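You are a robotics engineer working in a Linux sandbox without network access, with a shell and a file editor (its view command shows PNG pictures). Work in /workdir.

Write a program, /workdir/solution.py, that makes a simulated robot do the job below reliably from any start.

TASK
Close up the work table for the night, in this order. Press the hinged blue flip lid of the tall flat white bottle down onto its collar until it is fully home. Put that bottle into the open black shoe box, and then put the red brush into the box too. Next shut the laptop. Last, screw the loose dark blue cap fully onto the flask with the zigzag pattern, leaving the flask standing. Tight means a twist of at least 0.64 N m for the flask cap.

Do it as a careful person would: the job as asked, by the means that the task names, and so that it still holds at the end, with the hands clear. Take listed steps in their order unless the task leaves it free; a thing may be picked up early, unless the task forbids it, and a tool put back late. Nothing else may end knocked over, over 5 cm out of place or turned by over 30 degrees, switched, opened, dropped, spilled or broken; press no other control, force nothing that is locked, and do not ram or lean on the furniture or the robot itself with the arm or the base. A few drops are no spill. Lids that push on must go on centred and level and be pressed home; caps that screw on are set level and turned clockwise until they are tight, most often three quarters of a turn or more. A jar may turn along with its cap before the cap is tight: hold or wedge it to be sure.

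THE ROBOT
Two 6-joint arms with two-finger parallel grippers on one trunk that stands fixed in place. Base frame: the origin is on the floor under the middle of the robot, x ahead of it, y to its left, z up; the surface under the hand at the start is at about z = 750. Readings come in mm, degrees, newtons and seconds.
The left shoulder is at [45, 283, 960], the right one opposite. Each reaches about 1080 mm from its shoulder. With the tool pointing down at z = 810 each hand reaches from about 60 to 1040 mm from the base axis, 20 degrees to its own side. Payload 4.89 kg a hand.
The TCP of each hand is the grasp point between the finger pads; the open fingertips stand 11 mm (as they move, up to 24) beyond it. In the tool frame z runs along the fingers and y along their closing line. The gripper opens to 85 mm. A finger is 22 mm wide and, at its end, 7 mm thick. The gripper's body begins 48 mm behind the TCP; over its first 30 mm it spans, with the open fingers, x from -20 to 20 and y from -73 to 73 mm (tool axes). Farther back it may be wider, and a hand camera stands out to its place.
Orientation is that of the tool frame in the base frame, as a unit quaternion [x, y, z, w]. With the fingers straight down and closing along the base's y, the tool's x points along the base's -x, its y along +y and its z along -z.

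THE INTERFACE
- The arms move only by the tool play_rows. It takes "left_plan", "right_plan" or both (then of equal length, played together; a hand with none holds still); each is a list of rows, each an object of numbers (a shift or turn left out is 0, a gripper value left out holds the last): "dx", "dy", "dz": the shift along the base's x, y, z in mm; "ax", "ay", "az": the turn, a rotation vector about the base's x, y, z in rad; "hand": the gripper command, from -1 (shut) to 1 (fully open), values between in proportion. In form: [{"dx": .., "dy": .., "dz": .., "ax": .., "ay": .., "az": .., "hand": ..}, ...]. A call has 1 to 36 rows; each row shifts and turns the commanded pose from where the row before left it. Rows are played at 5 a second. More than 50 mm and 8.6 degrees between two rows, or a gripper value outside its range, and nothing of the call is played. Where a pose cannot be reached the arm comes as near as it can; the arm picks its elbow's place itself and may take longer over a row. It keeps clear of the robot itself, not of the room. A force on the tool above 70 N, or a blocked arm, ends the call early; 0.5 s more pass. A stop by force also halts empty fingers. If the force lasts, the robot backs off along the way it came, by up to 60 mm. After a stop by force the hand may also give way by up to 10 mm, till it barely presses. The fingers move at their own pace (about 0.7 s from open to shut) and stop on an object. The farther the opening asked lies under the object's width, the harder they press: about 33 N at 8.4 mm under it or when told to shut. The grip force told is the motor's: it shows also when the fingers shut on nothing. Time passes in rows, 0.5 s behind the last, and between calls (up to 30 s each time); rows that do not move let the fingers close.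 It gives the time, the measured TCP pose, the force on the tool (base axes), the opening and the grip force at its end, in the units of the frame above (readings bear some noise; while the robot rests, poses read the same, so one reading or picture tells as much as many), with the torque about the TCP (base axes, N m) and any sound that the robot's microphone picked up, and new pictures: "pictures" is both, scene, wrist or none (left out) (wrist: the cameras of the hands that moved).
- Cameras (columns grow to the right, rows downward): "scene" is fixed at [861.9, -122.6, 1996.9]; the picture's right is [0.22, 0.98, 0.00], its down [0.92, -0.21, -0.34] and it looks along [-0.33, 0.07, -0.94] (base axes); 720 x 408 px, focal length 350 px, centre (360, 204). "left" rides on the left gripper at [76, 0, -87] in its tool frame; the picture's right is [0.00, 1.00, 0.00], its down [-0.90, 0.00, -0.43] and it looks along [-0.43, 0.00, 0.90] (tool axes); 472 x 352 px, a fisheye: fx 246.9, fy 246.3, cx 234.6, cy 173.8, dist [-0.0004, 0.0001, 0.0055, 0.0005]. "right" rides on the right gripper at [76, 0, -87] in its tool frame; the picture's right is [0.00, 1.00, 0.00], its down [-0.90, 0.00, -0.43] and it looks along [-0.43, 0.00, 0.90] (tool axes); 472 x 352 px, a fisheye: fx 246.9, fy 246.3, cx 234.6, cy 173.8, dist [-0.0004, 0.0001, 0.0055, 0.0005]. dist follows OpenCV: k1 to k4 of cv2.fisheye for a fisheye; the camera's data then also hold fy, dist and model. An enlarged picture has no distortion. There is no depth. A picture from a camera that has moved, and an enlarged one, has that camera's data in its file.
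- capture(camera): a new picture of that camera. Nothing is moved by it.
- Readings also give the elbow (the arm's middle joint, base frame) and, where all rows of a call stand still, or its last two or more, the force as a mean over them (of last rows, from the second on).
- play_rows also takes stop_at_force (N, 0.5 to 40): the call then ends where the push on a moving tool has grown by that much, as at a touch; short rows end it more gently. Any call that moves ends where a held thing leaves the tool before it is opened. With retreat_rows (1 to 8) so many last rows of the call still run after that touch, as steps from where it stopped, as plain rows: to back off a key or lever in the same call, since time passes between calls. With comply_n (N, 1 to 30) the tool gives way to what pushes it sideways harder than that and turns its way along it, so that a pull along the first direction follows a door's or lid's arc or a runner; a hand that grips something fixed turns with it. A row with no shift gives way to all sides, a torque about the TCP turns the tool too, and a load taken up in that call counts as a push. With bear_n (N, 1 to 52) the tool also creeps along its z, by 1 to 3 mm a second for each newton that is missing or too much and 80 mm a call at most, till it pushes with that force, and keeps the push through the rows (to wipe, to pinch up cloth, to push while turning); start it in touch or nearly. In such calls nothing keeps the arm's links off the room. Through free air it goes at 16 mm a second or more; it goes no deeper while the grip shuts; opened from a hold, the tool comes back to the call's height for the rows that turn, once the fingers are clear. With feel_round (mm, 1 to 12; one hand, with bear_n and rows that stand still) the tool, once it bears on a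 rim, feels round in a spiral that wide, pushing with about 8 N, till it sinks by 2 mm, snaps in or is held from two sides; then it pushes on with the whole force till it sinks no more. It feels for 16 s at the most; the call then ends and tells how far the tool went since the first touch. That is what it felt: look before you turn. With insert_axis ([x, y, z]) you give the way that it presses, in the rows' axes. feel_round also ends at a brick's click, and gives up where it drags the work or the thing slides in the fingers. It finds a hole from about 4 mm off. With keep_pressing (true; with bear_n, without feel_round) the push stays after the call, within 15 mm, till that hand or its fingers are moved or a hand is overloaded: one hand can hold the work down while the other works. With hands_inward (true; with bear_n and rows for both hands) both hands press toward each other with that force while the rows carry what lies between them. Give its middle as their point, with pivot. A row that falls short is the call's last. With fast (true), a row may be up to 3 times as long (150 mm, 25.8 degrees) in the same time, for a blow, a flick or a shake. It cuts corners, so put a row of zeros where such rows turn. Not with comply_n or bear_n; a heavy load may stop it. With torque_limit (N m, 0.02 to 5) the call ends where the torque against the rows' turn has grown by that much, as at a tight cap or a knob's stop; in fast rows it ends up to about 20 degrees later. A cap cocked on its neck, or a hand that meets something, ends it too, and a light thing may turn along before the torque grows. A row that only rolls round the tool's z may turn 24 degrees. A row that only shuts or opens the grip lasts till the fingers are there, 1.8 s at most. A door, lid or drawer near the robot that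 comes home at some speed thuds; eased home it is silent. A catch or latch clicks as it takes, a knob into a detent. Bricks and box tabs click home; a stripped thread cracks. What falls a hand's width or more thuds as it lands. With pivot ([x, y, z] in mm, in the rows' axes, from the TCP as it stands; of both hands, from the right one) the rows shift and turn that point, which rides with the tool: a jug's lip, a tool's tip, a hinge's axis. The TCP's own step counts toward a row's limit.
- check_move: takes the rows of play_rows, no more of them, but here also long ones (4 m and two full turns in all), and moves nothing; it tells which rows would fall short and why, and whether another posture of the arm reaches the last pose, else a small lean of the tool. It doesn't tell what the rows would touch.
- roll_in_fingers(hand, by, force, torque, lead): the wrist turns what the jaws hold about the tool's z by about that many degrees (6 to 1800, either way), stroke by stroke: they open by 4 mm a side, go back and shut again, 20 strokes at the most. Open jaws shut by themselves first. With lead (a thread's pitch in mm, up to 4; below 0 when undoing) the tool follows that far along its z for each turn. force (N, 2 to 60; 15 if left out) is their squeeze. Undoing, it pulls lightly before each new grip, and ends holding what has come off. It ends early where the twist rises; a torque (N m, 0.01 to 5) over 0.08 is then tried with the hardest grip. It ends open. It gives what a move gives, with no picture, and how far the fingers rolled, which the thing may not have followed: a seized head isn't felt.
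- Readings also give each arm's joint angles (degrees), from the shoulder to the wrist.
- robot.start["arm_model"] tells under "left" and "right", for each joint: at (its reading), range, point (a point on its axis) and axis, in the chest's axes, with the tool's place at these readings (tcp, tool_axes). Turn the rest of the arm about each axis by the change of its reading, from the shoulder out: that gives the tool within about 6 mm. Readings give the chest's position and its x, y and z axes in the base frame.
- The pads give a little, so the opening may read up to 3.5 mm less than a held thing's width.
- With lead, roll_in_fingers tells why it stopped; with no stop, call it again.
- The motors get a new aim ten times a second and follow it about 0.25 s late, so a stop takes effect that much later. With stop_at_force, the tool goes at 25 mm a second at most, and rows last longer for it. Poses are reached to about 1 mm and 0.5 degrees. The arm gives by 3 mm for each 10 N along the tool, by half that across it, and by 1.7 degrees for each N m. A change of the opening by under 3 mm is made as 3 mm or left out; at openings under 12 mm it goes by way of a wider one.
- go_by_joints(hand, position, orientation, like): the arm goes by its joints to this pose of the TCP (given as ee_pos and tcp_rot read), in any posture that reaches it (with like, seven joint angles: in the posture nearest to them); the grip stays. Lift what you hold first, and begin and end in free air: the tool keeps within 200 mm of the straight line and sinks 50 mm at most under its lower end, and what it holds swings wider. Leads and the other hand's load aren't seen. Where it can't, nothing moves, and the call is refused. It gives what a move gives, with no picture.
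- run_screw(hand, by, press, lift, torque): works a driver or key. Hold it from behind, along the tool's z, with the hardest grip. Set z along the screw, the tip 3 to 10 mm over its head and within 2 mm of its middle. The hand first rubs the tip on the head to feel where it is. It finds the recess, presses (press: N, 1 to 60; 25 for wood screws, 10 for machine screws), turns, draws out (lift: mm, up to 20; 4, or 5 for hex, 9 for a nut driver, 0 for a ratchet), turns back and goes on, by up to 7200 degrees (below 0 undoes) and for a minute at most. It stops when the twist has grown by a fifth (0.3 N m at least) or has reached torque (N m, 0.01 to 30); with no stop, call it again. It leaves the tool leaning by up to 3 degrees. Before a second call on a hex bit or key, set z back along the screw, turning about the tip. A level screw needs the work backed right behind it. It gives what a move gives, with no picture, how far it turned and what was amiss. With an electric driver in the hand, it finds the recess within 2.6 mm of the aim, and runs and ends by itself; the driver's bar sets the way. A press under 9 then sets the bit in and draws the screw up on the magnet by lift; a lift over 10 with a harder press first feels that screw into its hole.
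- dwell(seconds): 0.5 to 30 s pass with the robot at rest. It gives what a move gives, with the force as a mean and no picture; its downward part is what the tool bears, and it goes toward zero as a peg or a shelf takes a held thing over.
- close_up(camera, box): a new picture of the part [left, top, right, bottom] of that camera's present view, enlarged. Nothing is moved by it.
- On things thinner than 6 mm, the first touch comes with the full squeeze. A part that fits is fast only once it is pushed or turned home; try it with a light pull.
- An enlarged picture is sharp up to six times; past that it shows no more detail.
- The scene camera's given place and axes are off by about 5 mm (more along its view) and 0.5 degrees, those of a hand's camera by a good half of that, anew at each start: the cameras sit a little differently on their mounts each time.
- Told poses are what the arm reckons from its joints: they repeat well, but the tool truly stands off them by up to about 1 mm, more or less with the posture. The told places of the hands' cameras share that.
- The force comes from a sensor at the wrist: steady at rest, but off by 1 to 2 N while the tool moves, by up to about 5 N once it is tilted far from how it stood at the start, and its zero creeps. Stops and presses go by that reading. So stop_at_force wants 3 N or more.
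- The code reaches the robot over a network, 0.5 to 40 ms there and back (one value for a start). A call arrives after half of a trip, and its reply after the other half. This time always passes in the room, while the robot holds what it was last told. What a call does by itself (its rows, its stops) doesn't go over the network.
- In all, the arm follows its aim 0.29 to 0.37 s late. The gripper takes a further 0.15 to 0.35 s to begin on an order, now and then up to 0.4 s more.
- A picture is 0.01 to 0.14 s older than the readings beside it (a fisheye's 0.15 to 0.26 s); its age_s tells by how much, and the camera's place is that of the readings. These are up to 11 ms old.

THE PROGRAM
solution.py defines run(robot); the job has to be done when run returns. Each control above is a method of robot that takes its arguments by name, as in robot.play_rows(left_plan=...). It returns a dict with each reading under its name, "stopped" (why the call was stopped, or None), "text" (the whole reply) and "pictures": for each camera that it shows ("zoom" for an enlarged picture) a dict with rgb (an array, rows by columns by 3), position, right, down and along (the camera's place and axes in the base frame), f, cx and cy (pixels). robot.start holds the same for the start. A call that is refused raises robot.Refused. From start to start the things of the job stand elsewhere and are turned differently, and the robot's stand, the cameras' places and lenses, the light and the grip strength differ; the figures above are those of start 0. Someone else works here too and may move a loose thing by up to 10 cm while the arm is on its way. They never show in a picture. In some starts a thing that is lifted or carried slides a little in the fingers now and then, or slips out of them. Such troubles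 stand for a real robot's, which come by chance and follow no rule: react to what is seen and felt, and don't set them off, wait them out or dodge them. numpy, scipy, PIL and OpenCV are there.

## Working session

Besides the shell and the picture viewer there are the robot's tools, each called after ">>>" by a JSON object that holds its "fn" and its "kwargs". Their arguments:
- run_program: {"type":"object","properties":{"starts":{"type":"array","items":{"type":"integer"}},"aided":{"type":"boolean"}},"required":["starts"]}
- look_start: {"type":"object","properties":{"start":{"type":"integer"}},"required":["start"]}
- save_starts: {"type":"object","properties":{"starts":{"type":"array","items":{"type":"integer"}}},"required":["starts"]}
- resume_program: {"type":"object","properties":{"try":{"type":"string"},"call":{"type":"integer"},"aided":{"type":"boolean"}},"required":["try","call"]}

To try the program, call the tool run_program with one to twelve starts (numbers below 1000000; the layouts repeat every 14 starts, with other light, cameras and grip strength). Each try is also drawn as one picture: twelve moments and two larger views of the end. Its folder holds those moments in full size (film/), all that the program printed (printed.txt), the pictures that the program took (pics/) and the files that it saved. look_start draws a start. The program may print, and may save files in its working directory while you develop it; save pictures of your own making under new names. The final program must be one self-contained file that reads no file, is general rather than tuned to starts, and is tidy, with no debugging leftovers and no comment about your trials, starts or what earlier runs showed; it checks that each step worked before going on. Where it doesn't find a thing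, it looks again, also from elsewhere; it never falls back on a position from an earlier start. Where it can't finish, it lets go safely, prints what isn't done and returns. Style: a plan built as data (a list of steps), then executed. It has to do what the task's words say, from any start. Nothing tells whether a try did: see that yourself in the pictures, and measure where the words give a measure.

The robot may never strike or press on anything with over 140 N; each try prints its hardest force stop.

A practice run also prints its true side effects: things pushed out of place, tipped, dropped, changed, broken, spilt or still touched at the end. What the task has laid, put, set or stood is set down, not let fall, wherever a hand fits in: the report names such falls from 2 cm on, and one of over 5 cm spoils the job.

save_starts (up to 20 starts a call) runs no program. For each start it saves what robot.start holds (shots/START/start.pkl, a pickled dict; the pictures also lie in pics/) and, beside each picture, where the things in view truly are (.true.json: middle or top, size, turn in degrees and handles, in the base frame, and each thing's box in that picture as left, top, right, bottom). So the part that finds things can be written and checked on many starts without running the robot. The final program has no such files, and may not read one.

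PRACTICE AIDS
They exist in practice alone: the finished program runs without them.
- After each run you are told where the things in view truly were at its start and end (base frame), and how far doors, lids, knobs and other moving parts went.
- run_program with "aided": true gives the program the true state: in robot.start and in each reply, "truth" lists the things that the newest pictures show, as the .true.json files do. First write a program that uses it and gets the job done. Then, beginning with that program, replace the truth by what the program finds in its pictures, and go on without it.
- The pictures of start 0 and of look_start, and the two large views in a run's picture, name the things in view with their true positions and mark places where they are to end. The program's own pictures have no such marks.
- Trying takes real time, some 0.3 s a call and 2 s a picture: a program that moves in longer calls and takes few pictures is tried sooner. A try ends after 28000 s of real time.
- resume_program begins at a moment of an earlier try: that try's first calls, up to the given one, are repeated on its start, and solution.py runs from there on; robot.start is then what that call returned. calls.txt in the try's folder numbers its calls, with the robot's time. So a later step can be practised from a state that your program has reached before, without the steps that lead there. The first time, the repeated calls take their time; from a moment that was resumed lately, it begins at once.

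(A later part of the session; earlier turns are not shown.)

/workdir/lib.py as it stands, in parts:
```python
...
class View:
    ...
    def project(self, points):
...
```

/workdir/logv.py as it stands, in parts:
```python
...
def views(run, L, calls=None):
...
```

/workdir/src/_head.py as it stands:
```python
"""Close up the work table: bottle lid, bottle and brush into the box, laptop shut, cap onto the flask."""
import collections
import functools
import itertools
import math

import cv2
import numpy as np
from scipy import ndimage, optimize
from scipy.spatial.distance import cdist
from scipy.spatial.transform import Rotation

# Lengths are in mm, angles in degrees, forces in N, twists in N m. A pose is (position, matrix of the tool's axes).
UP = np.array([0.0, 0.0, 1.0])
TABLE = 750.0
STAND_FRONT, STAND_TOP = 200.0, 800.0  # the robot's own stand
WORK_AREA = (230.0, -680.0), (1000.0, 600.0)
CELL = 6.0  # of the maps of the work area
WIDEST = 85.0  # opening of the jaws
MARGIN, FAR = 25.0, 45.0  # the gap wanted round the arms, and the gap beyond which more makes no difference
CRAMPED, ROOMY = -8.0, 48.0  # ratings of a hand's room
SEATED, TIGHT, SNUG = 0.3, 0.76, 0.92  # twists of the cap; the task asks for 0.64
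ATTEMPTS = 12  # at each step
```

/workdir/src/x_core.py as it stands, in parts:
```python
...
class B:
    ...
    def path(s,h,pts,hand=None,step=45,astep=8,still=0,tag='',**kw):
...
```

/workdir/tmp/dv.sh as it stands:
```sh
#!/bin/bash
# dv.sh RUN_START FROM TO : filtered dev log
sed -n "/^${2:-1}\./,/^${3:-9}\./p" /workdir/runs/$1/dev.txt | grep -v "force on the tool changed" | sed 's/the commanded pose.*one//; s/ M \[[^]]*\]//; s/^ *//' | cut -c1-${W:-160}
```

>>> {"fn": "run_program", "kwargs": {"starts": [0,2,3,4,5,7,8,11], "aided": true}}

```text
start 0: the program ran to its end; ended at 1483 s after 970 calls; force stops 0; side effects: shoe box tipped; shoe box was pushed out of place; picture: runs/050_start0/film.png
truly, at the start (base frame, mm): cream cleaner flip lid middle [360.0, 52.0, 974.0], turned to 110.0 degrees (shut 0.0, open 150.0); cream cleaner middle [385.0, 35.0, 853.0], turned 56.0 degrees; shoe box middle [456.0, 375.0, 808.0], turned -173.0 degrees; red sole brush middle [726.0, 9.0, 770.0], turned 79.0 degrees; laptop lid middle [777.0, 268.0, 866.0], turned to 111.0 degrees (shut 0.0, open 111.0); zigzag-patterned flask middle [522.0, -465.0, 850.0], turned 49.0 degrees; foam cleaner pump middle [696.0, 77.0, 908.0], slid to -0.0 (shut 0.0, open 13.0); flask cap middle [500.0, -350.0, 761.0], turned 90.0 degrees; pump collar middle [700.0, 79.0, 823.0], turned -60.0 degrees; stiff nylon shoe brush middle [725.0, -408.0, 768.0], turned 99.0 degrees; narrow detail brush middle [732.0, -327.0, 755.0], turned 107.0 degrees
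truly, at the end (base frame, mm): cream cleaner flip lid middle [531.0, 219.0, 960.0], turned to -0.0 degrees (shut 0.0, open 150.0); cream cleaner middle [531.0, 220.0, 853.0], turned 15.0 degrees; red sole brush middle [726.0, 9.0, 770.0], turned 79.0 degrees; laptop lid middle [777.0, 268.0, 866.0], turned to 111.0 degrees (shut 0.0, open 111.0); zigzag-patterned flask middle [522.0, -465.0, 850.0], turned 49.0 degrees
truly, parts that move: cream cleaner flip lid turns from 0 (shut) to 150 (open) degrees: 110 at the start, -0 to 110 on the way, -0 at the end; laptop lid turns from 0 (shut) to 111 (open) degrees: 111 at the start, 111 to 111 on the way, 111 at the end; foam cleaner pump slides from 0 (shut) to 13 (open) mm: -0 at the start, -0 to -0 on the way, -0 at the end; laptop tab key slides from 0 (shut) to 2 (open) mm: -0 at the start, -0 to -0 on the way, -0 at the end; laptop caps key slides from 0 (shut) to 2 (open) mm: -0 at the start, -0 to -0 on the way, -0 at the end; laptop shift key slides from 0 (shut) to 2 (open) mm: -0 at the start, -0 to -0 on the way, -0 at the end; laptop ctrl key slides from 0 (shut) to 2 (open) mm: -0 at the start, -0 to -0 on the way, -0 at the end; laptop space key slides from 0 (shut) to 2 (open) mm: -0 at the start, -0 to -0 on the way, -0 at the end
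1. find the things on the table
2. press the bottle's flip lid home
  the flip lid was pressed down to +0.7 mm from home
3. put the bottle into the box
  DROP from [399. 230. 972.] -> [450.0, 325.0, 773.0] lid [502.0, 420.0, 773.0] tilt 90 yaw -28.0 box [780.0, 554.0, 188.0] -28.0
  the bottle slipped out of the fingers
  the box cannot be seen clearly
  the box cannot be seen clearly
  the box cannot be seen clearly
  the box cannot be seen clearly
Not done: put the bottle into the box

start 2: the program ran to its end; ended at 708 s after 480 calls; force stops 0; side effects: cream cleaner was dropped, not set down; picture: runs/050_start2/film.png
truly, at the start (base frame, mm): cream cleaner flip lid middle [496.0, -111.0, 974.0], turned to 110.0 degrees (shut 0.0, open 150.0); cream cleaner middle [488.0, -140.0, 853.0], turned -15.0 degrees; shoe box middle [509.0, 306.0, 808.0], turned -146.0 degrees; red sole brush middle [676.0, 9.0, 770.0], turned 78.0 degrees; laptop lid middle [728.0, 268.0, 866.0], turned to 111.0 degrees (shut 0.0, open 111.0); zigzag-patterned flask middle [412.0, -243.0, 850.0], turned -95.0 degrees; foam cleaner pump middle [646.0, 77.0, 908.0], slid to -0.0 (shut 0.0, open 13.0); pump collar middle [650.0, 79.0, 823.0], turned -60.0 degrees; foam cleaner bottle middle [650.0, 79.0, 812.0], turned -60.0 degrees; laptop grave key middle [784.0, 115.0, 765.0], slid to -0.0 (shut 0.0, open 2.0); laptop one key middle [789.0, 134.0, 765.0], slid to -0.0 (shut 0.0, open 2.0); long-handled scouring brush middle [832.0, 38.0, 767.0], turned 83.0 degrees; laptop two key middle [794.0, 152.0, 765.0], slid to -0.0 (shut 0.0, open 2.0)
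truly, at the end (base frame, mm): cream cleaner flip lid middle [223.0, 150.0, 772.0], turned to -0.0 degrees (shut 0.0, open 150.0); cream cleaner middle [321.0, 107.0, 773.0], turned -114.0 degrees; shoe box middle [509.0, 308.0, 808.0], turned -147.0 degrees; red sole brush middle [676.0, 9.0, 770.0], turned 78.0 degrees; laptop lid middle [728.0, 268.0, 866.0], turned to 111.0 degrees (shut 0.0, open 111.0); zigzag-patterned flask middle [412.0, -243.0, 850.0], turned -95.0 degrees
truly, parts that move: cream cleaner flip lid turns from 0 (shut) to 150 (open) degrees: 110 at the start, -0 to 110 on the way, -0 at the end; laptop lid turns from 0 (shut) to 111 (open) degrees: 111 at the start, 111 to 111 on the way, 111 at the end; foam cleaner pump slides from 0 (shut) to 13 (open) mm: -0 at the start, -0 to -0 on the way, -0 at the end; laptop grave key slides from 0 (shut) to 2 (open) mm: -0 at the start, -0 to -0 on the way, -0 at the end; laptop one key slides from 0 (shut) to 2 (open) mm: -0 at the start, -0 to -0 on the way, -0 at the end; laptop two key slides from 0 (shut) to 2 (open) mm: -0 at the start, -0 to -0 on the way, -0 at the end; laptop three key slides from 0 (shut) to 2 (open) mm: -0 at the start, -0 to -0 on the way, -0 at the end; laptop tab key slides from 0 (shut) to 2 (open) mm: -0 at the start, -0 to -0 on the way, -0 at the end
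1. find the things on the table
2. press the bottle's flip lid home
  the flip lid was pressed down to +0.1 mm from home
3. put the bottle into the box
  DROP from [484.  88. 972.] -> [321.0, 107.0, 773.0] lid [223.0, 150.0, 772.0] tilt 90 yaw -114.0 box [509.0, 308.0, 808.0] -147.0
  the bottle slipped out of the fingers
  the bottle cannot be found
  the bottle cannot be found
  the bottle cannot be found
  the bottle cannot be found
Not done: put the bottle into the box

start 3: the program ran to its end; ended at 542 s after 303 calls; force stops 0; side effects: none; picture: runs/050_start3/film.png
truly, at the start (base frame, mm): cream cleaner flip lid middle [499.0, -155.0, 974.0], turned to 110.0 degrees (shut 0.0, open 150.0); cream cleaner middle [471.0, -168.0, 853.0], turned -66.0 degrees; shoe box middle [433.0, 177.0, 808.0], turned -104.0 degrees; red sole brush middle [676.0, 9.0, 770.0], turned 79.0 degrees; laptop lid middle [727.0, 268.0, 866.0], turned to 111.0 degrees (shut 0.0, open 111.0); zigzag-patterned flask middle [345.0, -115.0, 850.0], turned -172.0 degrees; foam cleaner pump middle [646.0, 77.0, 908.0], slid to -0.0 (shut 0.0, open 13.0); pump collar middle [650.0, 79.0, 823.0], turned -60.0 degrees; foam cleaner bottle middle [650.0, 79.0, 812.0], turned -60.0 degrees; stiff nylon shoe brush middle [675.0, -408.0, 768.0], turned 99.0 degrees; narrow detail brush middle [682.0, -327.0, 755.0], turned 107.0 degrees; steel bowl middle [687.0, -143.0, 798.0], turned 90.0 degrees; tongue of the black left trainer middle [698.0, -581.0, 838.0], turned to -0.0 degrees (shut 0.0, open 50.0); horsehair shoe brush middle [671.0, -476.0, 772.0], turned 99.0 degrees; flask cap middle [450.0, -350.0, 761.0], turned 90.0 degrees
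truly, at the end (base frame, mm): cream cleaner flip lid middle [452.0, 293.0, 777.0], turned to 0.0 degrees (shut 0.0, open 150.0); cream cleaner middle [446.0, 185.0, 777.0], turned -3.0 degrees; shoe box middle [437.0, 176.0, 808.0], turned -104.0 degrees; red sole brush middle [676.0, 9.0, 770.0], turned 79.0 degrees; laptop lid middle [727.0, 268.0, 866.0], turned to 111.0 degrees (shut 0.0, open 111.0); zigzag-patterned flask middle [345.0, -115.0, 850.0], turned -172.0 degrees
truly, parts that move: cream cleaner flip lid turns from 0 (shut) to 150 (open) degrees: 110 at the start, -0 to 110 on the way, 0 at the end; laptop lid turns from 0 (shut) to 111 (open) degrees: 111 at the start, 111 to 111 on the way, 111 at the end; foam cleaner pump slides from 0 (shut) to 13 (open) mm: -0 at the start, -0 to -0 on the way, -0 at the end; tongue of the black left trainer turns from 0 (shut) to 50 (open) degrees: -0 at the start, -0 to -0 on the way, -0 at the end; laptop esc key slides from 0 (shut) to 2 (open) mm: -0 at the start, -0 to -0 on the way, -0 at the end; laptop f one key slides from 0 (shut) to 2 (open) mm: -0 at the start, -0 to -0 on the way, -0 at the end; laptop f two key slides from 0 (shut) to 2 (open) mm: -0 at the start, -0 to -0 on the way, -0 at the end; laptop grave key slides from 0 (shut) to 2 (open) mm: -0 at the start, -0 to -0 on the way, -0 at the end
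1. find the things on the table
2. press the bottle's flip lid home
  the flip lid was pressed down to -0.1 mm from home
3. put the bottle into the box
  DROP from [432.  27. 971.] -> [473.0, 165.0, 777.0] lid [482.0, 273.0, 777.0] tilt 90 yaw -5.0 box [437.0, 176.0, 808.0] -104.0
  the bottle slipped out of the fingers
  the fallen bottle is no longer where it was
  the fallen bottle is no longer where it was
  the fallen bottle is no longer where it was
  the fallen bottle is no longer where it was
Not done: put the bottle into the box

start 4: the program ran to its end; ended at 720 s after 477 calls; force stops 0; side effects: cream cleaner was dropped, not set down; picture: runs/050_start4/film.png
truly, at the start (base frame, mm): cream cleaner flip lid middle [431.0, 110.0, 974.0], turned to 110.0 degrees (shut 0.0, open 150.0); cream cleaner middle [431.0, 79.0, 853.0], turned -1.0 degrees; shoe box middle [429.0, 289.0, 808.0], turned 103.0 degrees; red sole brush middle [676.0, 59.0, 770.0], turned 79.0 degrees; laptop lid middle [727.0, 318.0, 866.0], turned to 111.0 degrees (shut 0.0, open 111.0); zigzag-patterned flask middle [436.0, -89.0, 850.0], turned -26.0 degrees; foam cleaner pump middle [646.0, 127.0, 908.0], slid to -0.0 (shut 0.0, open 13.0); pump collar middle [650.0, 129.0, 823.0], turned -60.0 degrees; foam cleaner bottle middle [650.0, 129.0, 812.0], turned -60.0 degrees
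truly, at the end (base frame, mm): cream cleaner flip lid middle [475.0, -134.0, 789.0], turned to 0.0 degrees (shut 0.0, open 150.0); cream cleaner middle [439.0, -32.0, 789.0], turned -158.0 degrees; shoe box middle [429.0, 289.0, 808.0], turned 103.0 degrees; red sole brush middle [676.0, 59.0, 770.0], turned 79.0 degrees; laptop lid middle [727.0, 318.0, 866.0], turned to 111.0 degrees (shut 0.0, open 111.0); zigzag-patterned flask middle [406.0, -112.0, 850.0], turned -23.0 degrees
truly, parts that move: cream cleaner flip lid turns from 0 (shut) to 150 (open) degrees: 110 at the start, -0 to 110 on the way, 0 at the end; laptop lid turns from 0 (shut) to 111 (open) degrees: 111 at the start, 111 to 111 on the way, 111 at the end; foam cleaner pump slides from 0 (shut) to 13 (open) mm: -0 at the start, -0 to -0 on the way, -0 at the end; tongue of the black right trainer turns from 0 (shut) to 50 (open) degrees: -0 at the start, -0 to -0 on the way, -0 at the end; tongue of the black left trainer turns from 0 (shut) to 50 (open) degrees: -0 at the start, -0 to -0 on the way, -0 at the end; laptop esc key slides from 0 (shut) to 2 (open) mm: -0 at the start, -0 to -0 on the way, -0 at the end; laptop f one key slides from 0 (shut) to 2 (open) mm: -0 at the start, -0 to -0 on the way, -0 at the end; laptop grave key slides from 0 (shut) to 2 (open) mm: -0 at the start, -0 to -0 on the way, -0 at the end
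1. find the things on the table
2. press the bottle's flip lid home
  the flip lid was pressed down to +0.1 mm from home
3. put the bottle into the box
  DROP from [440. 115. 981.] -> [439.0, -32.0, 789.0] lid [475.0, -134.0, 789.0] tilt 90 yaw -158.0 box [429.0, 289.0, 808.0] 103.0
  the bottle slipped out of the fingers
  the bottle cannot be found
  the bottle cannot be found
  the bottle cannot be found
  the bottle cannot be found
Not done: put the bottle into the box

start 5: the program ran to its end; ended at 353 s after 217 calls; force stops 0; side effects: none; picture: runs/050_start5/film.png
truly, at the start (base frame, mm): cream cleaner flip lid middle [389.0, -5.0, 974.0], turned to 110.0 degrees (shut 0.0, open 150.0); cream cleaner middle [415.0, 11.0, 853.0], turned 121.0 degrees; shoe box middle [397.0, 332.0, 808.0], turned -172.0 degrees; red sole brush middle [676.0, 9.0, 770.0], turned 78.0 degrees; laptop lid middle [728.0, 268.0, 866.0], turned to 111.0 degrees (shut 0.0, open 111.0); zigzag-patterned flask middle [376.0, -235.0, 850.0], turned -119.0 degrees; foam cleaner pump middle [646.0, 77.0, 908.0], slid to -0.0 (shut 0.0, open 13.0); pump collar middle [650.0, 79.0, 823.0], turned -60.0 degrees; steel bowl middle [687.0, -144.0, 798.0], turned 90.0 degrees; foam cleaner bottle middle [650.0, 79.0, 812.0], turned -60.0 degrees; flask cap middle [450.0, -350.0, 761.0], turned 90.0 degrees; narrow detail brush middle [682.0, -327.0, 755.0], turned 107.0 degrees
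truly, at the end (base frame, mm): cream cleaner flip lid middle [299.0, 321.0, 964.0], turned to -0.0 degrees (shut 0.0, open 150.0); cream cleaner middle [299.0, 321.0, 857.0], turned 99.0 degrees; shoe box middle [397.0, 332.0, 808.0], turned -172.0 degrees; red sole brush middle [676.0, 9.0, 770.0], turned 78.0 degrees; laptop lid middle [728.0, 268.0, 866.0], turned to 111.0 degrees (shut 0.0, open 111.0); zigzag-patterned flask middle [376.0, -235.0, 850.0], turned -119.0 degrees
truly, parts that move: cream cleaner flip lid turns from 0 (shut) to 150 (open) degrees: 110 at the start, -0 to 110 on the way, -0 at the end; laptop lid turns from 0 (shut) to 111 (open) degrees: 111 at the start, 111 to 111 on the way, 111 at the end; foam cleaner pump slides from 0 (shut) to 13 (open) mm: -0 at the start, -0 to -0 on the way, -0 at the end; tongue of the black right trainer turns from 0 (shut) to 50 (open) degrees: -0 at the start, -0 to -0 on the way, -0 at the end; tongue of the black left trainer turns from 0 (shut) to 50 (open) degrees: -0 at the start, -0 to -0 on the way, -0 at the end; laptop grave key slides from 0 (shut) to 2 (open) mm: -0 at the start, -0 to -0 on the way, -0 at the end; laptop one key slides from 0 (shut) to 2 (open) mm: -0 at the start, -0 to -0 on the way, -0 at the end; laptop f three key slides from 0 (shut) to 2 (open) mm: -0 at the start, -0 to -0 on the way, -0 at the end
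1. find the things on the table
2. press the bottle's flip lid home
  the flip lid was pressed down to +0.3 mm from home
3. put the bottle into the box
  DROP from [382. 184. 973.] -> [382.0, 185.0, 853.0] lid [382.0, 185.0, 960.0] tilt 0 yaw 109.0 box [397.0, 332.0, 808.0] -172.0
  the bottle slipped out of the fingers
4. take the hands clear
Done.

start 7: the program ran to its end; ended at 638 s after 430 calls; force stops 0; side effects: shoe box was pushed out of place; picture: runs/050_start7/film.png
truly, at the start (base frame, mm): cream cleaner flip lid middle [309.0, 92.0, 974.0], turned to 110.0 degrees (shut 0.0, open 150.0); cream cleaner middle [339.0, 94.0, 853.0], turned 93.0 degrees; shoe box middle [398.0, 338.0, 808.0], turned -44.0 degrees; red sole brush middle [676.0, 9.0, 770.0], turned 78.0 degrees; laptop lid middle [728.0, 268.0, 866.0], turned to 111.0 degrees (shut 0.0, open 111.0); zigzag-patterned flask middle [470.0, -91.0, 850.0], turned -54.0 degrees; foam cleaner pump middle [646.0, 77.0, 908.0], slid to -0.0 (shut 0.0, open 13.0); steel bowl middle [687.0, -144.0, 798.0], turned 90.0 degrees; pump collar middle [650.0, 79.0, 823.0], turned -60.0 degrees
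truly, at the end (base frame, mm): cream cleaner flip lid middle [526.0, 244.0, 777.0], turned to 0.0 degrees (shut 0.0, open 150.0); cream cleaner middle [419.0, 255.0, 777.0], turned 84.0 degrees; shoe box middle [382.0, 290.0, 808.0], turned -44.0 degrees; red sole brush middle [676.0, 9.0, 770.0], turned 78.0 degrees; laptop lid middle [728.0, 268.0, 866.0], turned to 111.0 degrees (shut 0.0, open 111.0); zigzag-patterned flask middle [470.0, -91.0, 850.0], turned -54.0 degrees
truly, parts that move: cream cleaner flip lid turns from 0 (shut) to 150 (open) degrees: 110 at the start, -0 to 110 on the way, 0 at the end; laptop lid turns from 0 (shut) to 111 (open) degrees: 111 at the start, 111 to 111 on the way, 111 at the end; foam cleaner pump slides from 0 (shut) to 13 (open) mm: -0 at the start, -0 to -0 on the way, -0 at the end; tongue of the black right trainer turns from 0 (shut) to 50 (open) degrees: -0 at the start, -0 to -0 on the way, -0 at the end; tongue of the black left trainer turns from 0 (shut) to 50 (open) degrees: -0 at the start, -0 to -0 on the way, -0 at the end; laptop esc key slides from 0 (shut) to 2 (open) mm: -0 at the start, -0 to -0 on the way, -0 at the end; laptop f one key slides from 0 (shut) to 2 (open) mm: -0 at the start, -0 to -0 on the way, -0 at the end; laptop f two key slides from 0 (shut) to 2 (open) mm: -0 at the start, -0 to -0 on the way, -0 at the end
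1. find the things on the table
2. press the bottle's flip lid home
  the flip lid was pressed down to +0.2 mm from home
3. put the bottle into the box
  DROP from [370. 270. 973.] -> [419.0, 255.0, 777.0] lid [526.0, 244.0, 777.0] tilt 90 yaw 84.0 box [382.0, 290.0, 808.0] -44.0
  the bottle slipped out of the fingers
  the fallen bottle is no longer where it was
  the bottle cannot be found
  the bottle cannot be found
  the bottle cannot be found
Not done: put the bottle into the box

start 8: the program ran to its end; ended at 581 s after 319 calls; force stops 0; side effects: none; picture: runs/050_start8/film.png
truly, at the start (base frame, mm): cream cleaner flip lid middle [545.0, -30.0, 974.0], turned to 110.0 degrees (shut 0.0, open 150.0); cream cleaner middle [570.0, -13.0, 853.0], turned 123.0 degrees; shoe box middle [538.0, 328.0, 808.0], turned 130.0 degrees; red sole brush middle [726.0, 9.0, 770.0], turned 78.0 degrees; laptop lid middle [778.0, 268.0, 866.0], turned to 111.0 degrees (shut 0.0, open 111.0); zigzag-patterned flask middle [434.0, -146.0, 850.0], turned -143.0 degrees; foam cleaner pump middle [696.0, 77.0, 908.0], slid to -0.0 (shut 0.0, open 13.0); pump collar middle [700.0, 79.0, 823.0], turned -60.0 degrees
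truly, at the end (base frame, mm): cream cleaner flip lid middle [474.0, 404.0, 964.0], turned to -0.0 degrees (shut 0.0, open 150.0); cream cleaner middle [474.0, 404.0, 857.0], turned -139.0 degrees; shoe box middle [536.0, 328.0, 808.0], turned 130.0 degrees; red sole brush middle [726.0, 9.0, 770.0], turned 78.0 degrees; laptop lid middle [778.0, 268.0, 866.0], turned to 111.0 degrees (shut 0.0, open 111.0); zigzag-patterned flask middle [434.0, -146.0, 850.0], turned -143.0 degrees
truly, parts that move: cream cleaner flip lid turns from 0 (shut) to 150 (open) degrees: 110 at the start, -0 to 110 on the way, -0 at the end; laptop lid turns from 0 (shut) to 111 (open) degrees: 111 at the start, 111 to 111 on the way, 111 at the end; foam cleaner pump slides from 0 (shut) to 13 (open) mm: -0 at the start, -0 to -0 on the way, -0 at the end; tongue of the black right trainer turns from 0 (shut) to 50 (open) degrees: -0 at the start, -0 to -0 on the way, -0 at the end; tongue of the black left trainer turns from 0 (shut) to 50 (open) degrees: -0 at the start, -0 to -0 on the way, -0 at the end; laptop two key slides from 0 (shut) to 2 (open) mm: -0 at the start, -0 to -0 on the way, -0 at the end; laptop three key slides from 0 (shut) to 2 (open) mm: -0 at the start, -0 to -0 on the way, -0 at the end; laptop tab key slides from 0 (shut) to 2 (open) mm: -0 at the start, -0 to -0 on the way, -0 at the end
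1. find the things on the table
2. press the bottle's flip lid home
  the flip lid was pressed down to -0.1 mm from home
3. put the bottle into the box
  DROP from [572. 189. 973.] -> [550.0, 271.0, 777.0] lid [496.0, 364.0, 777.0] tilt 90 yaw 30.0 box [564.0, 292.0, 808.0] 133.0
  the bottle slipped out of the fingers
4. take the hands clear
Done.

start 11: the program ran to its end; ended at 391 s after 222 calls; force stops 0; side effects: none; picture: runs/050_start11/film.png
truly, at the start (base frame, mm): cream cleaner flip lid middle [481.0, -114.0, 974.0], turned to 110.0 degrees (shut 0.0, open 150.0); cream cleaner middle [463.0, -139.0, 853.0], turned -36.0 degrees; shoe box middle [497.0, 350.0, 808.0], turned -56.0 degrees; red sole brush middle [618.0, 124.0, 770.0], turned 97.0 degrees; laptop lid middle [778.0, 218.0, 866.0], turned to 111.0 degrees (shut 0.0, open 111.0); zigzag-patterned flask middle [467.0, -489.0, 850.0], turned -102.0 degrees; foam cleaner pump middle [696.0, 27.0, 908.0], slid to -0.0 (shut 0.0, open 13.0); pump collar middle [700.0, 29.0, 823.0], turned -60.0 degrees; foam cleaner bottle middle [700.0, 29.0, 812.0], turned -60.0 degrees
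truly, at the end (base frame, mm): cream cleaner flip lid middle [444.0, 435.0, 964.0], turned to -0.0 degrees (shut 0.0, open 150.0); cream cleaner middle [444.0, 434.0, 857.0], turned -147.0 degrees; shoe box middle [497.0, 350.0, 808.0], turned -56.0 degrees; red sole brush middle [618.0, 124.0, 770.0], turned 97.0 degrees; laptop lid middle [778.0, 218.0, 866.0], turned to 111.0 degrees (shut 0.0, open 111.0); zigzag-patterned flask middle [467.0, -489.0, 850.0], turned -102.0 degrees
truly, parts that move: cream cleaner flip lid turns from 0 (shut) to 150 (open) degrees: 110 at the start, -0 to 110 on the way, -0 at the end; laptop lid turns from 0 (shut) to 111 (open) degrees: 111 at the start, 111 to 111 on the way, 111 at the end; foam cleaner pump slides from 0 (shut) to 13 (open) mm: -0 at the start, -0 to -0 on the way, -0 at the end; laptop tab key slides from 0 (shut) to 2 (open) mm: -0 at the start, -0 to -0 on the way, -0 at the end; laptop caps key slides from 0 (shut) to 2 (open) mm: -0 at the start, -0 to -0 on the way, -0 at the end; laptop shift key slides from 0 (shut) to 2 (open) mm: -0 at the start, -0 to -0 on the way, -0 at the end; laptop ctrl key slides from 0 (shut) to 2 (open) mm: -0 at the start, -0 to -0 on the way, -0 at the end; laptop space key slides from 0 (shut) to 2 (open) mm: -0 at the start, -0 to -0 on the way, -0 at the end
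1. find the things on the table
2. press the bottle's flip lid home
  the flip lid was pressed down to +0.0 mm from home
3. put the bottle into the box
  DROP from [542.  33. 972.] -> [542.0, 33.0, 853.0] lid [542.0, 33.0, 960.0] tilt 0 yaw -8.0 box [497.0, 350.0, 808.0] -56.0
  the bottle slipped out of the fingers
4. take the hands clear
Done.
```

```bash
cd /workdir; W=150 tmp/dv.sh 050_start3 3 4 | sed -n '/slipped/,$p' | grep -v 'box \|brush' | head -32; echo; W=150 tmp/dv.sh 050_start7 3 4 | sed -n '/slipped/,$p' | grep -v '\] box \|brush' | head -22; cat tmp/replay.py
```

```text
the bottle slipped out of the fingers
[find 138] bottle 10v False q-0.15 [ 432.   27. -116.    0.] 
[find 138] fallen bottle 10v True q0.49 [474. 167.  85.] err [ 1.1  4.9 -0.3]
[find 147] fallen bottle 3v True q0.66 [472. 162.  85.] err [-1.  -0.1 -0.3]
[best] slide the fallen bottle out: 88 of 40/40 ['left'] []
[truth 152] cream cleaner [473.0, 165.0, 777.0] -> [446.0, 185.0, 777.0] yaw -5.0->-3.0 tilt 90
[find 163] fallen bottle 3v True q0.77 [445. 183.  86.] err [-0.8  0.6 -0.4]
[best] take the fallen bottle: 46 of 8/8 ['left'] [-68]
[still 166] fallen bottle False q-0.04
[find 166] fallen bottle 1v False q-0.00 [445. 183.  86.] 
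the fallen bottle is no longer where it was
[find 198] bottle 10v False q-0.07 None 
[find 198] fallen bottle 10v True q0.41 [448. 189.  87.] err [2.6 6.4 0.2]
[find 208] fallen bottle 3v True q0.77 [445. 182.  87.] err [-1.  -0.2 -0.2]
[best] take the fallen bottle: 47 of 8/8 ['left'] [-68]
[still 211] fallen bottle False q-0.08
[find 211] fallen bottle 1v False q-0.01 [445. 182.  87.] 
the fallen bottle is no longer where it was
[find 243] bottle 10v False q-0.07 None 
[find 243] fallen bottle 10v True q0.43 [448. 189.  87.] err [ 2.3  6.3 -0.1]
[find 253] fallen bottle 3v True q0.78 [445. 183.  86.] err [-0.5  0.3 -0.4]
[best] take the fallen bottle: 46 of 8/8 ['left'] [-68]
[still 256] fallen bottle False q-0.05
[find 256] fallen bottle 1v False q-0.00 [445. 183.  86.] 
the fallen bottle is no longer where it was
[find 288] bottle 10v False q-0.07 None 
[find 288] fallen bottle 10v True q0.40 [448. 189.  87.] err [ 2.4  6.4 -0. ]
[find 298] fallen bottle 3v True q0.78 [445. 183.  87.] err [-0.8  0.4 -0.2]
[best] take the fallen bottle: 48 of 8/8 ['left'] [-68]
[still 301] fallen bottle False q-0.06
[find 301] fallen bottle 1v False q-0.00 [445. 183.  87.] 
the fallen bottle is no longer where it was

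the bottle slipped out of the fingers
[find 136] bottle 10v False q0.00 [370. 270.  70.   0.] 
[find 136] fallen bottle 10v True q0.26 [416. 257. 354.] err [-0.9  1.9 -0. ]
[find 146] fallen bottle 3v True q0.57 [418. 257.  -6.] err [ 1.   1.3 -0.6]
[best] take the fallen bottle: 49 of 4/4 ['left'] [-80]
[still 149] fallen bottle False q-0.21
[find 149] fallen bottle 1v False q0.09 [418. 257.  -6.] 
the fallen bottle is no longer where it was
[find 181] bottle 10v False q0.00 None 
[find 181] fallen bottle 10v False q0.22 None 
[find 212] bottle 10v False q0.00 None 
[find 212] fallen bottle 10v False q0.16 None 
[find 243] bottle 10v False q0.00 None 
[find 243] fallen bottle 10v False q0.18 None 
the bottle cannot be found
[find 274] bottle 10v False q0.00 None 
[find 274] fallen bottle 10v False q0.25 None 
[find 305] bottle 10v False q0.00 None 
[find 305] fallen bottle 10v False q0.14 None 
[find 336] bottle 10v False q0.00 None 
[find 336] fallen bottle 10v False q0.13 None 
the bottle cannot be found
"""dev: a Bench rebuilt from a run's pictures"""
import sys; sys.path.insert(0,'/workdir')
import lib as L, logv, numpy as np, cv2, tr, fake, data
np.set_printoptions(precision=1,suppress=True,linewidth=200)
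def bench(run, upto=33):
    vs=logv.views(run,L); i=int(run.split('start')[-1])
    b=L.Bench(fake.Fake(tr.start(i%14),L.Kinematics))
    sv=[v for v in vs if v.n<=upto]; it=iter(sv)
    class A:
        pass
    b.SURVEY=[(400,400)]*((len(sv)+1)//2); b.picture=lambda arm: next(it,sv[-1]); go=b.go; b.go=lambda *a:None
    b.survey(b.things); b.go=go; del b.SURVEY
    return b,vs
def draw(b,centre,half=200,scale=2,extra=()):
    im=np.full((2*half*scale,2*half*scale,3),255,np.uint8)
    px=lambda p:(int((p[1]-centre[1]+half)*scale),int((p[0]-centre[0]+half)*scale))
    known,cl=b.obstacles()
    for p in cl[np.argsort(cl[:,2])]:
        c=cv2.applyColorMap(np.uint8([[np.clip((p[2]-750)*1.3,0,255)]]),cv2.COLORMAP_JET)[0,0].tolist(); cv2.circle(im,px(p),int(p[3]*scale),c,-1)
    for p in known: cv2.circle(im,px(p),int(p[3]*scale),(90,90,90),1)
    for p in extra: cv2.circle(im,px(p),int(p[3]*scale),(255,0,255),1)
    return im
```

```bash
cd /workdir; cat logv.py; cat > tmp/t.py <<'EOF'
import sys; sys.path.insert(0,'/workdir/tmp')
from replay import *
ims=[]
for run,ns in (('050_start3',(166,)),('050_start7',(149,)),('050_start4',None),('050_start2',None)):
    vs=logv.views(run,L)
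    if ns: v=[x for x in vs if x.n==ns[0]][0]
    else:
        p=np.array([439,-32,789.]) if run.endswith('4') else np.array([280,125,773.])
        v=min([x for x in vs if 110<x.n<145],key=lambda x:np.linalg.norm(x.project(p)-x.centre))
    ims.append(cv2.cvtColor(np.clip(v.rgb*200,0,255).astype(np.uint8),cv2.COLOR_RGB2BGR))
cv2.imwrite('tmp/o.png',np.vstack([np.hstack(ims[:2]),np.hstack(ims[2:])]))
EOF
python3 tmp/t.py
```

```text
"""dev: rebuild views from a run's log.pkl"""
import pickle, glob, numpy as np, tr
def load(run):
    d=glob.glob(f'/workdir/runs/{run}*')[0] if not run.startswith('runs') else run
    return pickle.load(open(d+'/log.pkl','rb')), int(d.split('start')[-1].split('_')[0])
def views(run, L, calls=None):
    log,i=load(run); st=tr.start(i%14)
    class R: start=st
    rig=L.Rig(R); vs=[]
    for n,name,args,pics,state,T,extra in log:
        if calls is not None and n not in calls: continue
        rig.state.update(state)
        for a,(s,l) in zip(rig.arms,extra): a.load=l
        arm=[a for a in rig.arms if a.name==args['camera']][0] if args.get('camera') in ('left','right') else None
        for k,p in pics.items():
            v=L.View(p, [] if k=='zoom' else np.vstack([a.body() for a in rig.arms]))
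            v.n=n; v.raw=p['rgb']; v.T=T; v.pose=arm.pose if arm else None; v.kind=k; v.state=state
            vs.append(v)
    return vs
```

View /workdir/tmp/o.png

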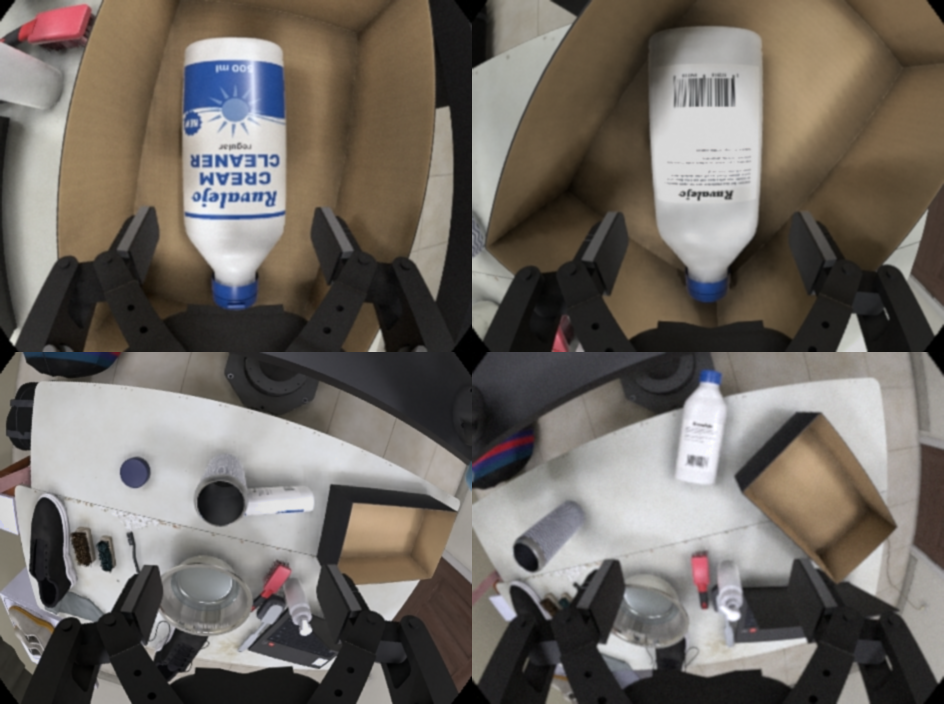

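```bash
cd /workdir; ls; wc -l src/*.py; cat build.sh
```

```text
__pycache__
build.sh
data.py
dev.txt
ed.py
fake.py
lib.py
logv.py
pics
res.sh
runs
shots
solution.py
src
start0
tmp
tools_mont.py
tr.py
    25 src/_head.py
   114 src/a_geometry.py
   280 src/b_robot.py
   226 src/c_view.py
    47 src/d1.py
   412 src/d_things.py
    74 src/dev.py
    35 src/e1.py
    36 src/e2.py
    23 src/e3.py
    55 src/e4.py
    30 src/e5.py
    15 src/e6.py
    15 src/e7.py
   215 src/e_bench.py
   368 src/f_steps.py
   200 src/g_cap.py
    65 src/h_plan.py
    43 src/x_core.py
  2278 total
#!/bin/bash
# usage: build.sh [dev part]; lib.py always holds the program without the dev part
cd /workdir
cat src/_head.py src/[a-h]_*.py > lib.py
if [ -n "$1" ]; then cat lib.py "$@" > solution.py; fi
```

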